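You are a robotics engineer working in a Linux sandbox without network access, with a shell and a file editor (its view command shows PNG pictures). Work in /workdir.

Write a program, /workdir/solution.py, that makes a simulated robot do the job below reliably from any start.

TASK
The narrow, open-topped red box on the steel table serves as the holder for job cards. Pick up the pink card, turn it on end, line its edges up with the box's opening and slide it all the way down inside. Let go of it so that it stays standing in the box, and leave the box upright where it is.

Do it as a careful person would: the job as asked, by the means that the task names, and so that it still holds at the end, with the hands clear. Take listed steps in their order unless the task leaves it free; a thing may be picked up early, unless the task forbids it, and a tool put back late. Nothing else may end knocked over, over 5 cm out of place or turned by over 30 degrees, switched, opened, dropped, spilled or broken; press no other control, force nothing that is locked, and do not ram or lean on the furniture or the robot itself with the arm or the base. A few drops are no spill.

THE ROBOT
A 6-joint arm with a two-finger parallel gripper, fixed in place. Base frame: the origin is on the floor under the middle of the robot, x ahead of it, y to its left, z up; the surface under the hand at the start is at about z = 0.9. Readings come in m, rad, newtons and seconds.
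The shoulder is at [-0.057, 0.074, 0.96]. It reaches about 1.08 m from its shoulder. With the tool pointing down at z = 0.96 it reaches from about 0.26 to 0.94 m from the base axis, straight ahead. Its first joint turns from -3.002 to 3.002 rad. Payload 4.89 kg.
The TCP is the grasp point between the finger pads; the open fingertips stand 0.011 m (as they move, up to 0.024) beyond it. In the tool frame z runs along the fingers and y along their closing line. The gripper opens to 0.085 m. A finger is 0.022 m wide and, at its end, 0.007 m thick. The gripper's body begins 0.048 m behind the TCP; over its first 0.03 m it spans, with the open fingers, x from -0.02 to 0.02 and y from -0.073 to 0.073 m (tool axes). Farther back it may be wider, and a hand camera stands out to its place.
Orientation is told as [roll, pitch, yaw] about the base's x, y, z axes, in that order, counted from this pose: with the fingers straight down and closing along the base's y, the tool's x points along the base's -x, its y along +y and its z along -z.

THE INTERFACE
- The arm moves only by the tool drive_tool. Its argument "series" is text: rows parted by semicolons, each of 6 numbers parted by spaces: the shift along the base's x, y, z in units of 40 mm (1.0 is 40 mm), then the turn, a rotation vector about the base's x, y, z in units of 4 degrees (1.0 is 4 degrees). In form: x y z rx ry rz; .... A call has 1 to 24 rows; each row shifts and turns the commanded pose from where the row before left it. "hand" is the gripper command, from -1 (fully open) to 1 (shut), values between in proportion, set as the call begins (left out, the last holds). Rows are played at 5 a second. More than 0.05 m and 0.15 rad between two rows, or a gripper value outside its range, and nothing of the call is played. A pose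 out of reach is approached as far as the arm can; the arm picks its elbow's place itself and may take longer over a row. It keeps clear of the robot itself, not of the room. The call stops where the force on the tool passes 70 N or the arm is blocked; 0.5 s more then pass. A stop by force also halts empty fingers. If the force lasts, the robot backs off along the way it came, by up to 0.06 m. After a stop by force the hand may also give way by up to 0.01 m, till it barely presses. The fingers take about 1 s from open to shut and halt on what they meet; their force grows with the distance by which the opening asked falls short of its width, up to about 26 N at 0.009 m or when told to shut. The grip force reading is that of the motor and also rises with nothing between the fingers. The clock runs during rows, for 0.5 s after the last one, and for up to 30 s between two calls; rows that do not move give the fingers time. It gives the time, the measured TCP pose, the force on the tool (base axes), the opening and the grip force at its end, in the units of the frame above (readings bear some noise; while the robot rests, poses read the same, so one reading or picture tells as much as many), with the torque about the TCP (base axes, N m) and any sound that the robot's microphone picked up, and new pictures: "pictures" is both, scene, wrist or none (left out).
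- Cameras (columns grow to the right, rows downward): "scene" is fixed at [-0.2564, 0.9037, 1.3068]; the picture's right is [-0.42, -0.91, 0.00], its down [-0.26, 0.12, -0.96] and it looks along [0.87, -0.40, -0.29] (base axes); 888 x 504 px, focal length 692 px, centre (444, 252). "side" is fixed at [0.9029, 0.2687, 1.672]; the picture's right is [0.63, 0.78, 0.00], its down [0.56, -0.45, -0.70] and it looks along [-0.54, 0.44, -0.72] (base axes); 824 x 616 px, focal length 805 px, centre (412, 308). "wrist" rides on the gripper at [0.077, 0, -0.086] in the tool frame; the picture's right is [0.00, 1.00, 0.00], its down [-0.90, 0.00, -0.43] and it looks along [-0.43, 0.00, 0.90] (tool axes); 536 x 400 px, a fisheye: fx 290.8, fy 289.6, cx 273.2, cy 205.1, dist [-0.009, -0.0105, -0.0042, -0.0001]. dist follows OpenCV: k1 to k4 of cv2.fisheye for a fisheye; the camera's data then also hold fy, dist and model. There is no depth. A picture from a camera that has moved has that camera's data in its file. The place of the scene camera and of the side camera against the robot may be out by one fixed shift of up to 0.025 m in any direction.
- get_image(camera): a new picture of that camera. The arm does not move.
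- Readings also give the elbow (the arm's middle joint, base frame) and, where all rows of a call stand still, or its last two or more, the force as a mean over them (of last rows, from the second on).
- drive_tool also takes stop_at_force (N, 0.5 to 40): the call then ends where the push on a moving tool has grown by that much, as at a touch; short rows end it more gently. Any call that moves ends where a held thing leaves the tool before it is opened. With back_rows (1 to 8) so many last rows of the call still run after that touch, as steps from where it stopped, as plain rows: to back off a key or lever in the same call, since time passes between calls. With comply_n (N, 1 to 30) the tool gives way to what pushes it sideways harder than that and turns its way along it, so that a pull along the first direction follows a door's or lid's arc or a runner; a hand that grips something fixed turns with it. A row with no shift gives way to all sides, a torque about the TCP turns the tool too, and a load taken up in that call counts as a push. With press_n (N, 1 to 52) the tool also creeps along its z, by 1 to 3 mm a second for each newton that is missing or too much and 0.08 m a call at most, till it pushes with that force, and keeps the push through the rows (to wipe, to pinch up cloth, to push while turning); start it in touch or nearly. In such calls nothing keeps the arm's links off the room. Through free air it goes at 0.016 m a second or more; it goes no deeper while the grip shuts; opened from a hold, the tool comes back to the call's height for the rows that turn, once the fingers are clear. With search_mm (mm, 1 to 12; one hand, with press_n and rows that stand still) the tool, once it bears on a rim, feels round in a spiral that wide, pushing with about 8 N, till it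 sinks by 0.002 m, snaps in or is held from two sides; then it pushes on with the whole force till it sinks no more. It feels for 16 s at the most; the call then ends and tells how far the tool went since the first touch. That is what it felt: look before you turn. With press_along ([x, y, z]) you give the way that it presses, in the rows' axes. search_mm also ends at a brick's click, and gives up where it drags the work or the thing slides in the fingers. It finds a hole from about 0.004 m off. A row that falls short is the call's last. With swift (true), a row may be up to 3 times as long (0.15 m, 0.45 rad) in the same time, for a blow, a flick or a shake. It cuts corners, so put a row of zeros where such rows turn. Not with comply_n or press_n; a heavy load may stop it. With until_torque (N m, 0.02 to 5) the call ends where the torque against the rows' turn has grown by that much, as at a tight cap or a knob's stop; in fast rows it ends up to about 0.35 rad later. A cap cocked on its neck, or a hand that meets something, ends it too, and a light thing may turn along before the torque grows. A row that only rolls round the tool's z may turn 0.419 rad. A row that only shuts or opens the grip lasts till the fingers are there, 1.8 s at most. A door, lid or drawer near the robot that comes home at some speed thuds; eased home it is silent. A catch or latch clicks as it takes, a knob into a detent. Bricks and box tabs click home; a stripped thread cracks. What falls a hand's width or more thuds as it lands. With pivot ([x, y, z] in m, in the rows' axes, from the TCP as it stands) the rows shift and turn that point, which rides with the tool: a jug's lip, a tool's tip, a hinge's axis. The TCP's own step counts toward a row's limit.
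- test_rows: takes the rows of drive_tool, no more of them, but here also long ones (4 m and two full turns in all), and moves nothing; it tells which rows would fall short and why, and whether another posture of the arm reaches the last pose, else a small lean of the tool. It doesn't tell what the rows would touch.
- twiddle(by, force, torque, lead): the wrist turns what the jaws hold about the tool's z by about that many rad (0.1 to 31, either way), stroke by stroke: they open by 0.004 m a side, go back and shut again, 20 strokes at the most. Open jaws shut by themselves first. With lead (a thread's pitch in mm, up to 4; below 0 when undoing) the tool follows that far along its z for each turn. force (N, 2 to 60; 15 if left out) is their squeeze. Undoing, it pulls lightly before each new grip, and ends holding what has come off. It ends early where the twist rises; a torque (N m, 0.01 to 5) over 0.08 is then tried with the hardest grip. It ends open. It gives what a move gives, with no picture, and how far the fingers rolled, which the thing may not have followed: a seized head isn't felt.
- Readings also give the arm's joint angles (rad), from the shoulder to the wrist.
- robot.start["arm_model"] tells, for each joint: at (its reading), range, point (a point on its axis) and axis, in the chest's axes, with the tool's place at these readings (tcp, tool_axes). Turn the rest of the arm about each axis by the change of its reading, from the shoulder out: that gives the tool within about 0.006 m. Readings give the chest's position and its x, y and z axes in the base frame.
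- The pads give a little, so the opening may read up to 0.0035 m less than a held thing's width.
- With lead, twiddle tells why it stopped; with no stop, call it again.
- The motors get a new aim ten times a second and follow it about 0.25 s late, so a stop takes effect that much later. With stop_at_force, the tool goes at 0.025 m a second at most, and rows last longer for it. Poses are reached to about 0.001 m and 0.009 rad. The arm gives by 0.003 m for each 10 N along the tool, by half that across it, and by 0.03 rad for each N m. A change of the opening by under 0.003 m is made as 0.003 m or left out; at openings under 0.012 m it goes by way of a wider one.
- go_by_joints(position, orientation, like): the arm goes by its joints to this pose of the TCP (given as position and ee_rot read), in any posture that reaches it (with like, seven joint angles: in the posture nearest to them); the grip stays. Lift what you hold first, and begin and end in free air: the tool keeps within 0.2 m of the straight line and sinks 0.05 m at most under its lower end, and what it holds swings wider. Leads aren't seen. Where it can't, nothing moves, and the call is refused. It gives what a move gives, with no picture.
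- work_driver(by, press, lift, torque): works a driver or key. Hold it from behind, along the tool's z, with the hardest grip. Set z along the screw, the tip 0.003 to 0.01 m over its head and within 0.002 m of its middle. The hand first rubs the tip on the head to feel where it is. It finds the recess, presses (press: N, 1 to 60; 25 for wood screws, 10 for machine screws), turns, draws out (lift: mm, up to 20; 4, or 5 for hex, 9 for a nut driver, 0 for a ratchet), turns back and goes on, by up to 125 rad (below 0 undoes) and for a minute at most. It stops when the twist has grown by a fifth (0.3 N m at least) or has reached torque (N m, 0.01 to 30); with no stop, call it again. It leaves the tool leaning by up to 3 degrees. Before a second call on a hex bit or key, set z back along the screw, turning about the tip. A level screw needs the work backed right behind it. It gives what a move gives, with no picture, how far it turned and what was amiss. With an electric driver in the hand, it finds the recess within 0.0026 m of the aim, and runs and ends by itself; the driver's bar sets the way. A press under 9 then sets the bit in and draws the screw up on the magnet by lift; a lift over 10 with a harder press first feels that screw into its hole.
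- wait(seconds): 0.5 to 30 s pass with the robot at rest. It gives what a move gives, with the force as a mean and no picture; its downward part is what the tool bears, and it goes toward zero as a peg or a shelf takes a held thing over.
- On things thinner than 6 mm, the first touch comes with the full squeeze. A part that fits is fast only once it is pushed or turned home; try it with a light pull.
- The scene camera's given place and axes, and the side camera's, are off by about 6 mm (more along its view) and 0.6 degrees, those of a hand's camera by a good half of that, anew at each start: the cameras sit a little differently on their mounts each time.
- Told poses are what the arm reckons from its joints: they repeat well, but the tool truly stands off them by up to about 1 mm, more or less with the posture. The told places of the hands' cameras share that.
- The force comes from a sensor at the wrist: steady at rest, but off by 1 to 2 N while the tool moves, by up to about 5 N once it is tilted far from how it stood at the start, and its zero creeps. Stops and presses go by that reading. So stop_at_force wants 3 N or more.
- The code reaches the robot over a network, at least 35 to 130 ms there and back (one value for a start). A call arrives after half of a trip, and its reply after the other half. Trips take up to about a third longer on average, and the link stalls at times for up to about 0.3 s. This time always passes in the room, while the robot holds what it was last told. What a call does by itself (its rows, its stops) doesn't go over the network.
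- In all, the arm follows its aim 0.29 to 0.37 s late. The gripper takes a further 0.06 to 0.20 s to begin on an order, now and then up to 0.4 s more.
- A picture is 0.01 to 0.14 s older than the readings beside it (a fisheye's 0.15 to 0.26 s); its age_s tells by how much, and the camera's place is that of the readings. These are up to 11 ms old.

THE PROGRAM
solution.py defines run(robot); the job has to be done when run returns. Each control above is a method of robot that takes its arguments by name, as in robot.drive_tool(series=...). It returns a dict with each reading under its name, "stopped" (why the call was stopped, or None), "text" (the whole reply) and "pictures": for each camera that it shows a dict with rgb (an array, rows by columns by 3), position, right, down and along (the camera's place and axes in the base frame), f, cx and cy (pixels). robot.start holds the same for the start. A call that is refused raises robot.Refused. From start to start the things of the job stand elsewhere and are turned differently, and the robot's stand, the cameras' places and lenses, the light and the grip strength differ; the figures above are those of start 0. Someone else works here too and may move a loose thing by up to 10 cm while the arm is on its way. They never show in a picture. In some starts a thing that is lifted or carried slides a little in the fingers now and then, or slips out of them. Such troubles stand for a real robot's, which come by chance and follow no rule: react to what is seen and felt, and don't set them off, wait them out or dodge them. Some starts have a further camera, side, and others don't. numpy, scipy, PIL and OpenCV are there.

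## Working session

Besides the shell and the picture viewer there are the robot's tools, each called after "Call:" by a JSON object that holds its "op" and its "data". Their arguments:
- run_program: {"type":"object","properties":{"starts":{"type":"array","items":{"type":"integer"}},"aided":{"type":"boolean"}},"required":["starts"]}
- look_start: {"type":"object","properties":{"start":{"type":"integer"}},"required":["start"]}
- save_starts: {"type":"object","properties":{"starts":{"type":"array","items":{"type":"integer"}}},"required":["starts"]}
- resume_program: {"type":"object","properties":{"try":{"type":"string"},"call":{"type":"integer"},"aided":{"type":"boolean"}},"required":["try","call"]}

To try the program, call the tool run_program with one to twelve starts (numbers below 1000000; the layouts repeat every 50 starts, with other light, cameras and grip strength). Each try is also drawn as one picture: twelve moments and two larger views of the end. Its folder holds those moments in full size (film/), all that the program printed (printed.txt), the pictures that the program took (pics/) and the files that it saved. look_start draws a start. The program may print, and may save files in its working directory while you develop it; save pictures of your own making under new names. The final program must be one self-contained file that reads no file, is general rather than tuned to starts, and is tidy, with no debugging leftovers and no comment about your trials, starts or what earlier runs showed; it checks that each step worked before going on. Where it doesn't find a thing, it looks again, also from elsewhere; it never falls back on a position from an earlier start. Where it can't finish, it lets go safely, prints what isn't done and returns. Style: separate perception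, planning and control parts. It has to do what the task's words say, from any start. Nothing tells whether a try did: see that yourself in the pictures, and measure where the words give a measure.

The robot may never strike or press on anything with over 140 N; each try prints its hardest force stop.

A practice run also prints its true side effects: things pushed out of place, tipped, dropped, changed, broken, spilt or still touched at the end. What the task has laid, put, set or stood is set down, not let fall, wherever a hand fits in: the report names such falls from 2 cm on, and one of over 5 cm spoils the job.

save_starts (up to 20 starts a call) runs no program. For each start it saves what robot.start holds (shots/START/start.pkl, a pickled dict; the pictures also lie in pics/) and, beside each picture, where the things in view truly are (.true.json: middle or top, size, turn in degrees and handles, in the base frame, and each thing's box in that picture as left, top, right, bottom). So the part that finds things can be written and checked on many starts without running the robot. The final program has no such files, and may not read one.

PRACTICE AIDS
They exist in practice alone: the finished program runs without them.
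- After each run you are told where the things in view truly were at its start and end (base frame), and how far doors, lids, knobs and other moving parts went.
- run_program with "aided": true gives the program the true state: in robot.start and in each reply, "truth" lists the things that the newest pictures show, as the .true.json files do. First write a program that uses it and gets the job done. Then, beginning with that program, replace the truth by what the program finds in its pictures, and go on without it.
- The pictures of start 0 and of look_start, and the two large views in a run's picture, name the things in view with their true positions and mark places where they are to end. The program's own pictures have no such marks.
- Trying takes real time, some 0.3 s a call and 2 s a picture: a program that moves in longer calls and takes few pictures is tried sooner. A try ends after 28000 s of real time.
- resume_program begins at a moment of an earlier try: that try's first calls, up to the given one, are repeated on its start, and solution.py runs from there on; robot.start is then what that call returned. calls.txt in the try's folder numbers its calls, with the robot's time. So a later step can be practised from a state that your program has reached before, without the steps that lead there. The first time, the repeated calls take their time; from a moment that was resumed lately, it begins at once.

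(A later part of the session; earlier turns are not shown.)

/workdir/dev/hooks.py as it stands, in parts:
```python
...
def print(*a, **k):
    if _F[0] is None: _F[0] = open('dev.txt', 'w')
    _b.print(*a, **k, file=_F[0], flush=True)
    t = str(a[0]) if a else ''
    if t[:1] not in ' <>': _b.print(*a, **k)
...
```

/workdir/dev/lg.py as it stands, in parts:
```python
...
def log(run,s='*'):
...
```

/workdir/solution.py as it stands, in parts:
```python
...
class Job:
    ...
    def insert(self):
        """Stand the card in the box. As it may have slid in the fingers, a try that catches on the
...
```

Call:
{"op": "run_program", "data": {"starts": [403,407,411,415,419,423,427,431,435,439,444,448]}}

```text
start 403: the program ran to its end; ended at 166 s after 104 calls; force stops 0; side effects: none; picture: runs/060_start403/film.png
truly, at the start (base frame, m): job card middle [0.283, 0.598, 0.901], turned 121.0 degrees; tea box top [0.71, 0.724, 0.903], turned -141.0 degrees; steel setting plate middle [0.517, 0.127, 0.909], turned -4.0 degrees; vernier caliper middle [0.603, 0.108, 0.92], turned 29.0 degrees; caliper slide middle [0.501, 0.061, 0.923], slid to 0.0 (shut 0.0, open 0.14); type plate middle [0.6, 0.529, 0.902], turned 0.0 degrees
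truly, at the end (base frame, m): job card middle [0.726, 0.705, 0.966], turned -51.0 degrees; tea box top [0.71, 0.724, 0.903], turned -141.0 degrees; tea box middle [0.71, 0.724, 0.939], turned -141.0 degrees; type plate middle [0.6, 0.529, 0.902], turned 0.0 degrees
truly, parts that move: caliper slide slides from 0 (shut) to 140 (open) mm: 0 at the start, 0 to 0 on the way, 0 at the end; fixture power switch turns from 0 (shut) to 90 (open) degrees: 0 at the start, 0 to 0 on the way, 0 at the end; fixture test button slides from 0 (shut) to 5 (open) mm: -0 at the start, -0 to -0 on the way, -0 at the end; arbor press lever turns from 0 (shut) to 85 (open) degrees: -0 at the start, -0 to -0 on the way, -0 at the end; arbor press ram slides from 0 (shut) to 42 (open) mm: -0 at the start, -0 to -0 on the way, -0 at the end; front toggle clamp turns from 0 (shut) to 80 (open) degrees: -0 at the start, -0 to -0 on the way, -0 at the end
Done: the card stands in the box, leaning by about 7 degrees.

start 407: the program ran to its end; ended at 172 s after 109 calls; force stops 0; side effects: none; picture: runs/060_start407/film.png
truly, at the start (base frame, m): job card middle [0.593, 0.369, 0.901], turned 21.0 degrees; type plate middle [0.6, 0.272, 0.902], turned 0.0 degrees
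truly, at the end (base frame, m): job card middle [0.734, 0.505, 0.966], turned 70.0 degrees; tea box top [0.745, 0.527, 0.903], turned -20.0 degrees; tea box middle [0.745, 0.527, 0.939], turned -20.0 degrees; type plate middle [0.6, 0.272, 0.902], turned 0.0 degrees; fixture power switch middle [0.995, 0.65, 1.024], turned to 0.0 degrees (shut 0.0, open 90.0)
truly, parts that move: arbor press lever turns from 0 (shut) to 85 (open) degrees: -0 at the start, -0 to -0 on the way, -0 at the end; arbor press ram slides from 0 (shut) to 42 (open) mm: -0 at the start, -0 to -0 on the way, -0 at the end; fixture power switch turns from 0 (shut) to 90 (open) degrees: 0 at the start, 0 to 0 on the way, 0 at the end; fixture test button slides from 0 (shut) to 5 (open) mm: -0 at the start, -0 to -0 on the way, -0 at the end; front toggle clamp turns from 0 (shut) to 80 (open) degrees: -0 at the start, -0 to -0 on the way, -0 at the end
Done: the card stands in the box, leaning by about 12 degrees.

start 411: the program ran to its end; ended at 491 s after 316 calls; force stops 0; side effects: none; picture: runs/060_start411/film.png
truly, at the start (base frame, m): job card middle [0.345, 0.382, 0.901], turned -167.0 degrees; tea box top [0.41, 0.554, 0.903], turned 39.0 degrees; steel setting plate middle [0.517, -0.012, 0.909], turned -4.0 degrees; vernier caliper middle [0.603, -0.031, 0.92], turned 29.0 degrees; caliper slide middle [0.501, -0.078, 0.923], slid to 0.0 (shut 0.0, open 0.14); type plate middle [0.6, 0.39, 0.902], turned 0.0 degrees
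truly, at the end (base frame, m): job card middle [0.4, 0.577, 0.966], turned 130.0 degrees; tea box top [0.41, 0.554, 0.903], turned 39.0 degrees; tea box middle [0.41, 0.554, 0.939], turned 39.0 degrees; type plate middle [0.6, 0.39, 0.902], turned 0.0 degrees
truly, parts that move: caliper slide slides from 0 (shut) to 140 (open) mm: 0 at the start, 0 to 0 on the way, 0 at the end
Setback: the fingers didn't close on the card.
Setback: a move was stopped (stopped in row 19: the held thing left the tool; the commanded pose is now the measured one).
Setback: a move was stopped (stopped in row 24: the held thing left the tool; the commanded pose is now the measured one).
Done: the card stands in the box, leaning by about 7 degrees.

start 415: the program ran to its end; ended at 150 s after 92 calls; force stops 0; side effects: none; picture: runs/060_start415/film.png
truly, at the start (base frame, m): job card middle [0.339, 0.311, 0.901], turned 75.0 degrees; tea box top [0.343, 0.703, 0.903], turned 38.0 degrees; steel setting plate middle [0.567, 0.044, 0.909], turned -4.0 degrees; type plate middle [0.65, 0.447, 0.902], turned 0.0 degrees; vernier caliper middle [0.653, 0.025, 0.92], turned 29.0 degrees; caliper slide middle [0.551, -0.022, 0.923], slid to 0.0 (shut 0.0, open 0.14)
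truly, at the end (base frame, m): job card middle [0.327, 0.722, 0.966], turned -52.0 degrees; tea box top [0.343, 0.703, 0.903], turned 38.0 degrees; tea box middle [0.343, 0.703, 0.939], turned 38.0 degrees
truly, parts that move: caliper slide slides from 0 (shut) to 140 (open) mm: 0 at the start, 0 to 0 on the way, 0 at the end
Done: the card stands in the box, leaning by about 9 degrees.

start 419: the program ran to its end; ended at 238 s after 151 calls; force stops 0; side effects: none; picture: runs/060_start419/film.png
truly, at the start (base frame, m): job card middle [0.514, 0.458, 0.901], turned -172.0 degrees; tea box top [0.42, 0.907, 0.903], turned 142.0 degrees; type plate middle [0.6, 0.532, 0.902], turned 0.0 degrees; steel setting plate middle [0.517, 0.129, 0.909], turned -4.0 degrees; caliper slide middle [0.501, 0.063, 0.923], slid to 0.0 (shut 0.0, open 0.14); vernier caliper middle [0.603, 0.11, 0.92], turned 29.0 degrees
truly, at the end (base frame, m): job card middle [0.406, 0.887, 0.966], turned -128.0 degrees; tea box top [0.42, 0.907, 0.903], turned 142.0 degrees; tea box middle [0.42, 0.907, 0.939], turned 142.0 degrees; type plate middle [0.6, 0.532, 0.902], turned 0.0 degrees
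truly, parts that move: caliper slide slides from 0 (shut) to 140 (open) mm: 0 at the start, 0 to 0 on the way, 0 at the end
Setback: the fingers didn't close on the card.
Done: the card stands in the box, leaning by about 11 degrees.

start 423: the program ran to its end; ended at 148 s after 90 calls; force stops 0; side effects: none; picture: runs/060_start423/film.png
truly, at the start (base frame, m): job card middle [0.632, 0.033, 0.901], turned -95.0 degrees; tea box top [0.847, 0.059, 0.903], turned -87.0 degrees
truly, at the end (base frame, m): job card middle [0.823, 0.046, 0.966], turned 3.0 degrees; tea box top [0.847, 0.059, 0.903], turned -87.0 degrees; tea box middle [0.847, 0.059, 0.939], turned -87.0 degrees; type plate middle [0.791, -0.057, 0.902], turned -45.0 degrees
truly, parts that move: caliper slide slides from 0 (shut) to 140 (open) mm: 0 at the start, 0 to 0 on the way, 0 at the end; fixture power switch turns from 0 (shut) to 90 (open) degrees: 0 at the start, 0 to 0 on the way, 0 at the end
Done: the card stands in the box, leaning by about 11 degrees.

start 427: the program ran to its end; ended at 343 s after 219 calls; force stops 0; side effects: none; picture: runs/060_start427/film.png
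truly, at the start (base frame, m): job card middle [0.481, 0.303, 0.901], turned 62.0 degrees; tea box top [0.569, 0.642, 0.903], turned 24.0 degrees
truly, at the end (base frame, m): job card middle [0.56, 0.665, 0.966], turned -66.0 degrees; tea box top [0.569, 0.642, 0.903], turned 24.0 degrees; tea box middle [0.569, 0.642, 0.939], turned 24.0 degrees; type plate middle [0.6, 0.268, 0.902], turned 0.0 degrees
truly, parts that move: fixture power switch turns from 0 (shut) to 90 (open) degrees: 0 at the start, 0 to 0 on the way, 0 at the end
Setback: a move was stopped (stopped in row 21: the held thing left the tool; the commanded pose is now the measured one).
Setback: a move was stopped (stopped in row 17: the held thing left the tool; the commanded pose is now the measured one).
Done: the card stands in the box, leaning by about 9 degrees.

start 431: the program ran to its end; ended at 146 s after 93 calls; force stops 0; side effects: none; picture: runs/060_start431/film.png
truly, at the start (base frame, m): job card middle [0.376, 0.425, 0.901], turned -18.0 degrees; tea box middle [0.307, 0.604, 0.939], turned 102.0 degrees
truly, at the end (base frame, m): job card middle [0.283, 0.596, 0.966], turned 12.0 degrees; tea box top [0.307, 0.604, 0.903], turned 102.0 degrees; tea box middle [0.307, 0.604, 0.939], turned 102.0 degrees; type plate middle [0.6, 0.48, 0.902], turned 0.0 degrees
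truly, parts that move: caliper slide slides from 0 (shut) to 140 (open) mm: 0 at the start, 0 to 0 on the way, 0 at the end
Done: the card stands in the box, leaning by about 9 degrees.

start 435: the program ran to its end; ended at 205 s after 131 calls; force stops 0; side effects: none; picture: runs/060_start435/film.png
truly, at the start (base frame, m): job card middle [0.7, 0.46, 0.901], turned 176.0 degrees; tea box top [0.482, 0.523, 0.903], turned 60.0 degrees
truly, at the end (base frame, m): job card middle [0.461, 0.536, 0.966], turned 150.0 degrees; tea box top [0.482, 0.523, 0.903], turned 60.0 degrees; tea box middle [0.482, 0.523, 0.939], turned 60.0 degrees; type plate middle [0.7, 0.389, 0.902], turned 0.0 degrees
truly, parts that move: fixture power switch turns from 0 (shut) to 90 (open) degrees: 0 at the start, 0 to 0 on the way, 0 at the end; fixture test button slides from 0 (shut) to 5 (open) mm: -0 at the start, -0 to -0 on the way, -0 at the end
Done: the card stands in the box, leaning by about 3 degrees.

start 439: the program ran to its end; ended at 191 s after 131 calls; force stops 0; side effects: none; picture: runs/060_start439/film.png
truly, at the start (base frame, m): job card middle [0.321, 0.334, 0.901], turned -75.0 degrees; tea box top [0.541, 0.496, 0.903], turned 95.0 degrees; tea box middle [0.541, 0.496, 0.939], turned 95.0 degrees; type plate middle [0.6, 0.383, 0.902], turned 0.0 degrees
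truly, at the end (base frame, m): job card middle [0.517, 0.488, 0.966], turned 5.0 degrees; tea box top [0.541, 0.496, 0.903], turned 95.0 degrees; type plate middle [0.6, 0.383, 0.902], turned 0.0 degrees; tea box middle [0.541, 0.496, 0.939], turned 95.0 degrees
truly, parts that move: caliper slide slides from 0 (shut) to 140 (open) mm: 0 at the start, 0 to 0 on the way, 0 at the end
Setback: the card isn't where it was.
Done: the card stands in the box, leaning by about 10 degrees.

start 444: the program ran to its end; ended at 186 s after 118 calls; force stops 0; side effects: none; picture: runs/060_start444/film.png
truly, at the start (base frame, m): job card middle [0.457, 0.327, 0.901], turned 118.0 degrees; tea box top [0.481, 0.811, 0.903], turned -36.0 degrees
truly, at the end (base frame, m): job card middle [0.466, 0.792, 0.966], turned -126.0 degrees; tea box top [0.481, 0.811, 0.903], turned -36.0 degrees; tea box middle [0.481, 0.811, 0.939], turned -36.0 degrees; type plate middle [0.524, 0.43, 0.902], turned 0.0 degrees
truly, parts that move: caliper slide slides from 0 (shut) to 140 (open) mm: 0 at the start, 0 to 0 on the way, 0 at the end
Done: the card stands in the box, leaning by about 13 degrees.

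start 448: the program ran to its end; ended at 382 s after 243 calls; force stops 0; side effects: none; picture: runs/060_start448/film.png
truly, at the start (base frame, m): job card middle [0.374, 0.292, 0.901], turned 68.0 degrees; tea box top [0.649, 0.795, 0.903], turned -115.0 degrees
truly, at the end (base frame, m): job card middle [0.635, 0.82, 0.965], turned -25.0 degrees; tea box top [0.649, 0.795, 0.903], turned -115.0 degrees; tea box middle [0.649, 0.795, 0.939], turned -115.0 degrees; type plate middle [0.653, 0.43, 0.902], turned 0.0 degrees
truly, parts that move: caliper slide slides from 0 (shut) to 140 (open) mm: 0 at the start, 0 to 0 on the way, 0 at the end; fixture power switch turns from 0 (shut) to 90 (open) degrees: 0 at the start, 0 to 0 on the way, 0 at the end; fixture test button slides from 0 (shut) to 5 (open) mm: -0 at the start, -0 to -0 on the way, -0 at the end
Setback: a move was stopped (stopped in row 5: the held thing left the tool; the commanded pose is now the measured one).
Setback: a move was stopped (stopped in row 1: the held thing left the tool; the commanded pose is now the measured one).
Done: the card stands in the box, leaning by about 15 degrees.
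```

```bash
cd /workdir && cmp solution.py /tmp/final_057.py && echo "same file as tested"; ls runs | tail -2
echo "--- type plate in layout 23"
python3 - <<'E'
import sys,glob,os,json; sys.path.insert(0,'/workdir/dev')
from lg import *
for d in sorted(glob.glob('/workdir/runs/*_start*')):
    run,s=os.path.basename(d).split('_start')
    if not s.isdigit() or int(s)%50!=23: continue
    try: L,_=log(run,int(s))
    except Exception: continue
    r=[(e['n'],e['step'][-3:],e['T']['type plate']['centre'],e['T']['type plate']['yaw']) for e in L if 'type plate' in e['T']]
    if r: print(run,s,'first',r[0],'last',r[-1][2:])
E
echo "--- setbacks"
for d in runs/05[7-9]_* runs/060_*; do n=$(grep -c "held thing left\|slipped out" $d/printed.txt); [ $n -gt 0 ] && echo "$d $n"; done
cat runs/05[7-9]_*/printed.txt runs/060_*/printed.txt | sed 's/row [0-9]*/row N/' | sort | uniq -c
```

```text
same file as tested
060_start444
060_start448
--- type plate in layout 23
021 73 first (2, ['attempt', 'spot_things'], [0.791, -0.057, 0.902], -45.0) last ([0.791, -0.057, 0.902], -45.0)
031 123 first (9, ['survey', 'look_down', 'look'], [0.791, -0.057, 0.902], -45.0) last ([0.791, -0.057, 0.902], -45.0)
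032 173 first (9, ['survey', 'look_down', 'look'], [0.791, -0.057, 0.902], -45.0) last ([0.791, -0.057, 0.902], -45.0)
044 223 first (9, ['survey', 'look_down', 'look'], [0.791, -0.057, 0.902], -45.0) last ([0.791, -0.057, 0.902], -45.0)
052 323 first (9, ['survey', 'look_down', 'look'], [0.791, -0.057, 0.902], -45.0) last ([0.791, -0.057, 0.902], -45.0)
--- setbacks
runs/057_start404 1
runs/057_start428 7
runs/058_start401 4
runs/058_start429 3
runs/058_start433 1
runs/058_start442 1
runs/059_start426 1
runs/060_start411 2
runs/060_start427 2
runs/060_start448 2
      9 Done: the card stands in the box, leaning by about 10 degrees.
      8 Done: the card stands in the box, leaning by about 11 degrees.
      7 Done: the card stands in the box, leaning by about 12 degrees.
      6 Done: the card stands in the box, leaning by about 13 degrees.
      1 Done: the card stands in the box, leaning by about 15 degrees.
      1 Done: the card stands in the box, leaning by about 17 degrees.
      1 Done: the card stands in the box, leaning by about 3 degrees.
      2 Done: the card stands in the box, leaning by about 6 degrees.
      3 Done: the card stands in the box, leaning by about 7 degrees.
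      2 Done: the card stands in the box, leaning by about 8 degrees.
      8 Done: the card stands in the box, leaning by about 9 degrees.
     23 Setback: a move was stopped (stopped in row N: the held thing left the tool; the commanded pose is now the measured one).
      2 Setback: the card isn't where it was.
      1 Setback: the card slipped out of the fingers.
      2 Setback: the fingers didn't close on the card.
```

View /workdir/runs/060_start448/film.png

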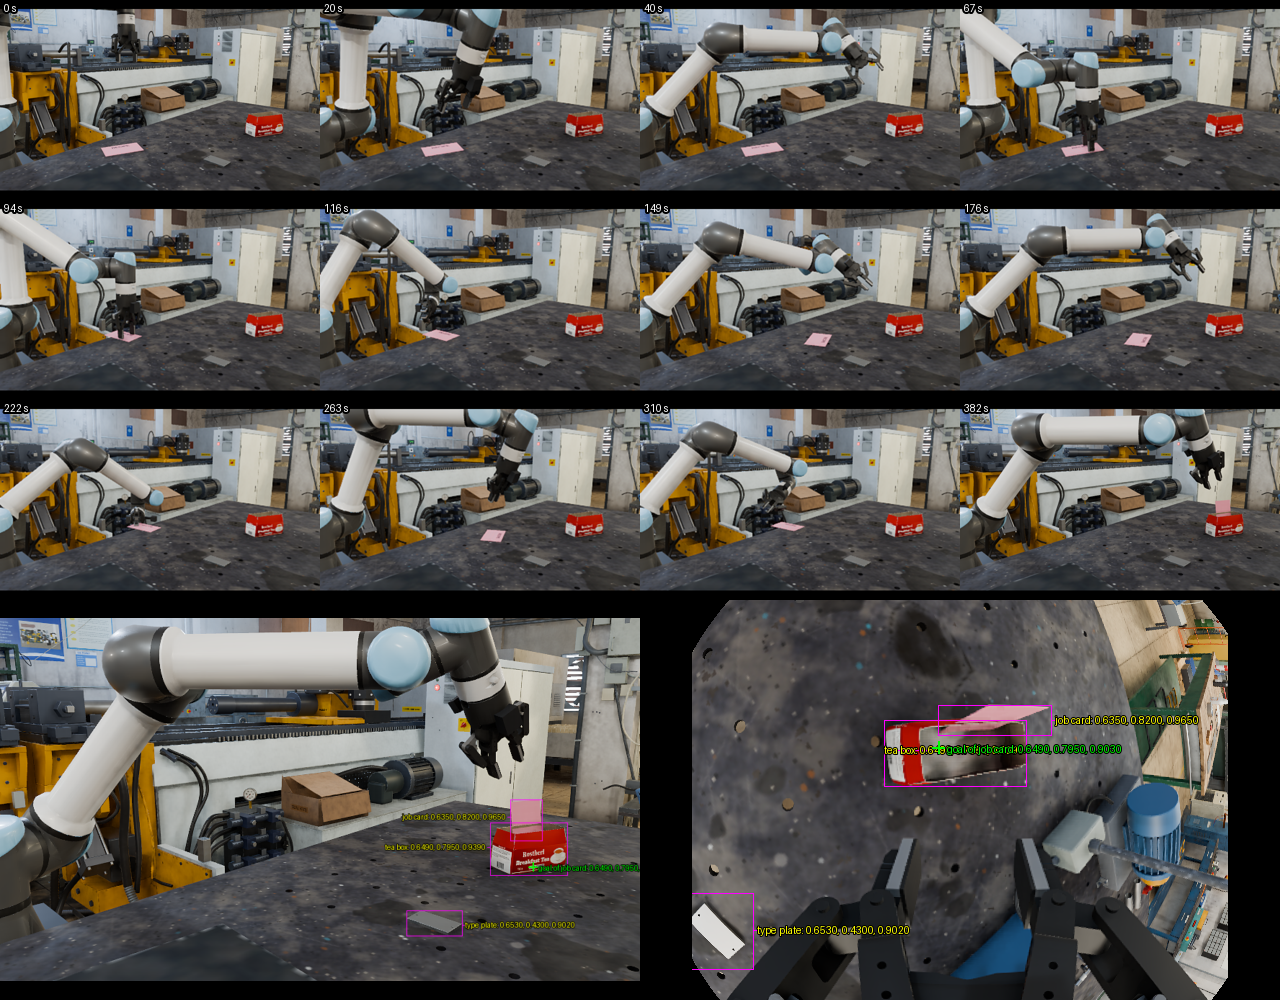

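Call:
{"op": "run_program", "data": {"starts": [440,449]}}

```text
start 440: the program ran to its end; ended at 176 s after 114 calls; force stops 0; side effects: none; picture: runs/061_start440/film.png
truly, at the start (base frame, m): job card middle [0.69, 0.526, 0.901], turned -155.0 degrees
truly, at the end (base frame, m): job card middle [0.8, 0.56, 0.966], turned -174.0 degrees; tea box top [0.824, 0.566, 0.903], turned 95.0 degrees; type plate middle [0.776, 0.43, 0.902], turned 0.0 degrees; tea box middle [0.824, 0.566, 0.939], turned 95.0 degrees; fixture power switch middle [0.995, 0.65, 1.024], turned to 0.0 degrees (shut 0.0, open 90.0); steel setting plate middle [0.694, 0.027, 0.909], turned -4.0 degrees; front toggle clamp middle [1.122, 0.702, 0.979], turned to -0.0 degrees (shut 0.0, open 80.0); fixture test button middle [0.995, 0.8, 1.02], slid to -0.0 (shut 0.0, open 0.005)
truly, parts that move: fixture test button slides from 0 (shut) to 5 (open) mm: -0 at the start, -0 to -0 on the way, -0 at the end; fixture power switch turns from 0 (shut) to 90 (open) degrees: 0 at the start, 0 to 0 on the way, 0 at the end; arbor press lever turns from 0 (shut) to 85 (open) degrees: -0 at the start, -0 to -0 on the way, -0 at the end; arbor press ram slides from 0 (shut) to 42 (open) mm: -0 at the start, -0 to -0 on the way, -0 at the end; front toggle clamp turns from 0 (shut) to 80 (open) degrees: -0 at the start, -0 to -0 on the way, -0 at the end
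Done: the card stands in the box, leaning by about 10 degrees.

start 449: the program ran to its end; ended at 155 s after 98 calls; force stops 0; side effects: none; picture: runs/061_start449/film.png
truly, at the start (base frame, m): job card middle [0.45, 0.38, 0.901], turned -176.0 degrees; tea box top [0.63, 0.455, 0.903], turned -23.0 degrees; steel setting plate middle [0.517, -0.142, 0.909], turned -4.0 degrees; vernier caliper middle [0.603, -0.161, 0.92], turned 29.0 degrees; caliper slide middle [0.501, -0.208, 0.923], slid to 0.0 (shut 0.0, open 0.14); type plate middle [0.6, 0.26, 0.902], turned 0.0 degrees
truly, at the end (base frame, m): job card middle [0.622, 0.432, 0.966], turned -113.0 degrees; tea box top [0.63, 0.455, 0.903], turned -23.0 degrees; tea box middle [0.63, 0.455, 0.939], turned -23.0 degrees; type plate middle [0.6, 0.26, 0.902], turned 0.0 degrees
truly, parts that move: caliper slide slides from 0 (shut) to 140 (open) mm: 0 at the start, 0 to 0 on the way, 0 at the end; fixture power switch turns from 0 (shut) to 90 (open) degrees: 0 at the start, 0 to 0 on the way, 0 at the end; arbor press lever turns from 0 (shut) to 85 (open) degrees: -0 at the start, -0 to -0 on the way, -0 at the end
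Done: the card stands in the box, leaning by about 11 degrees.
```

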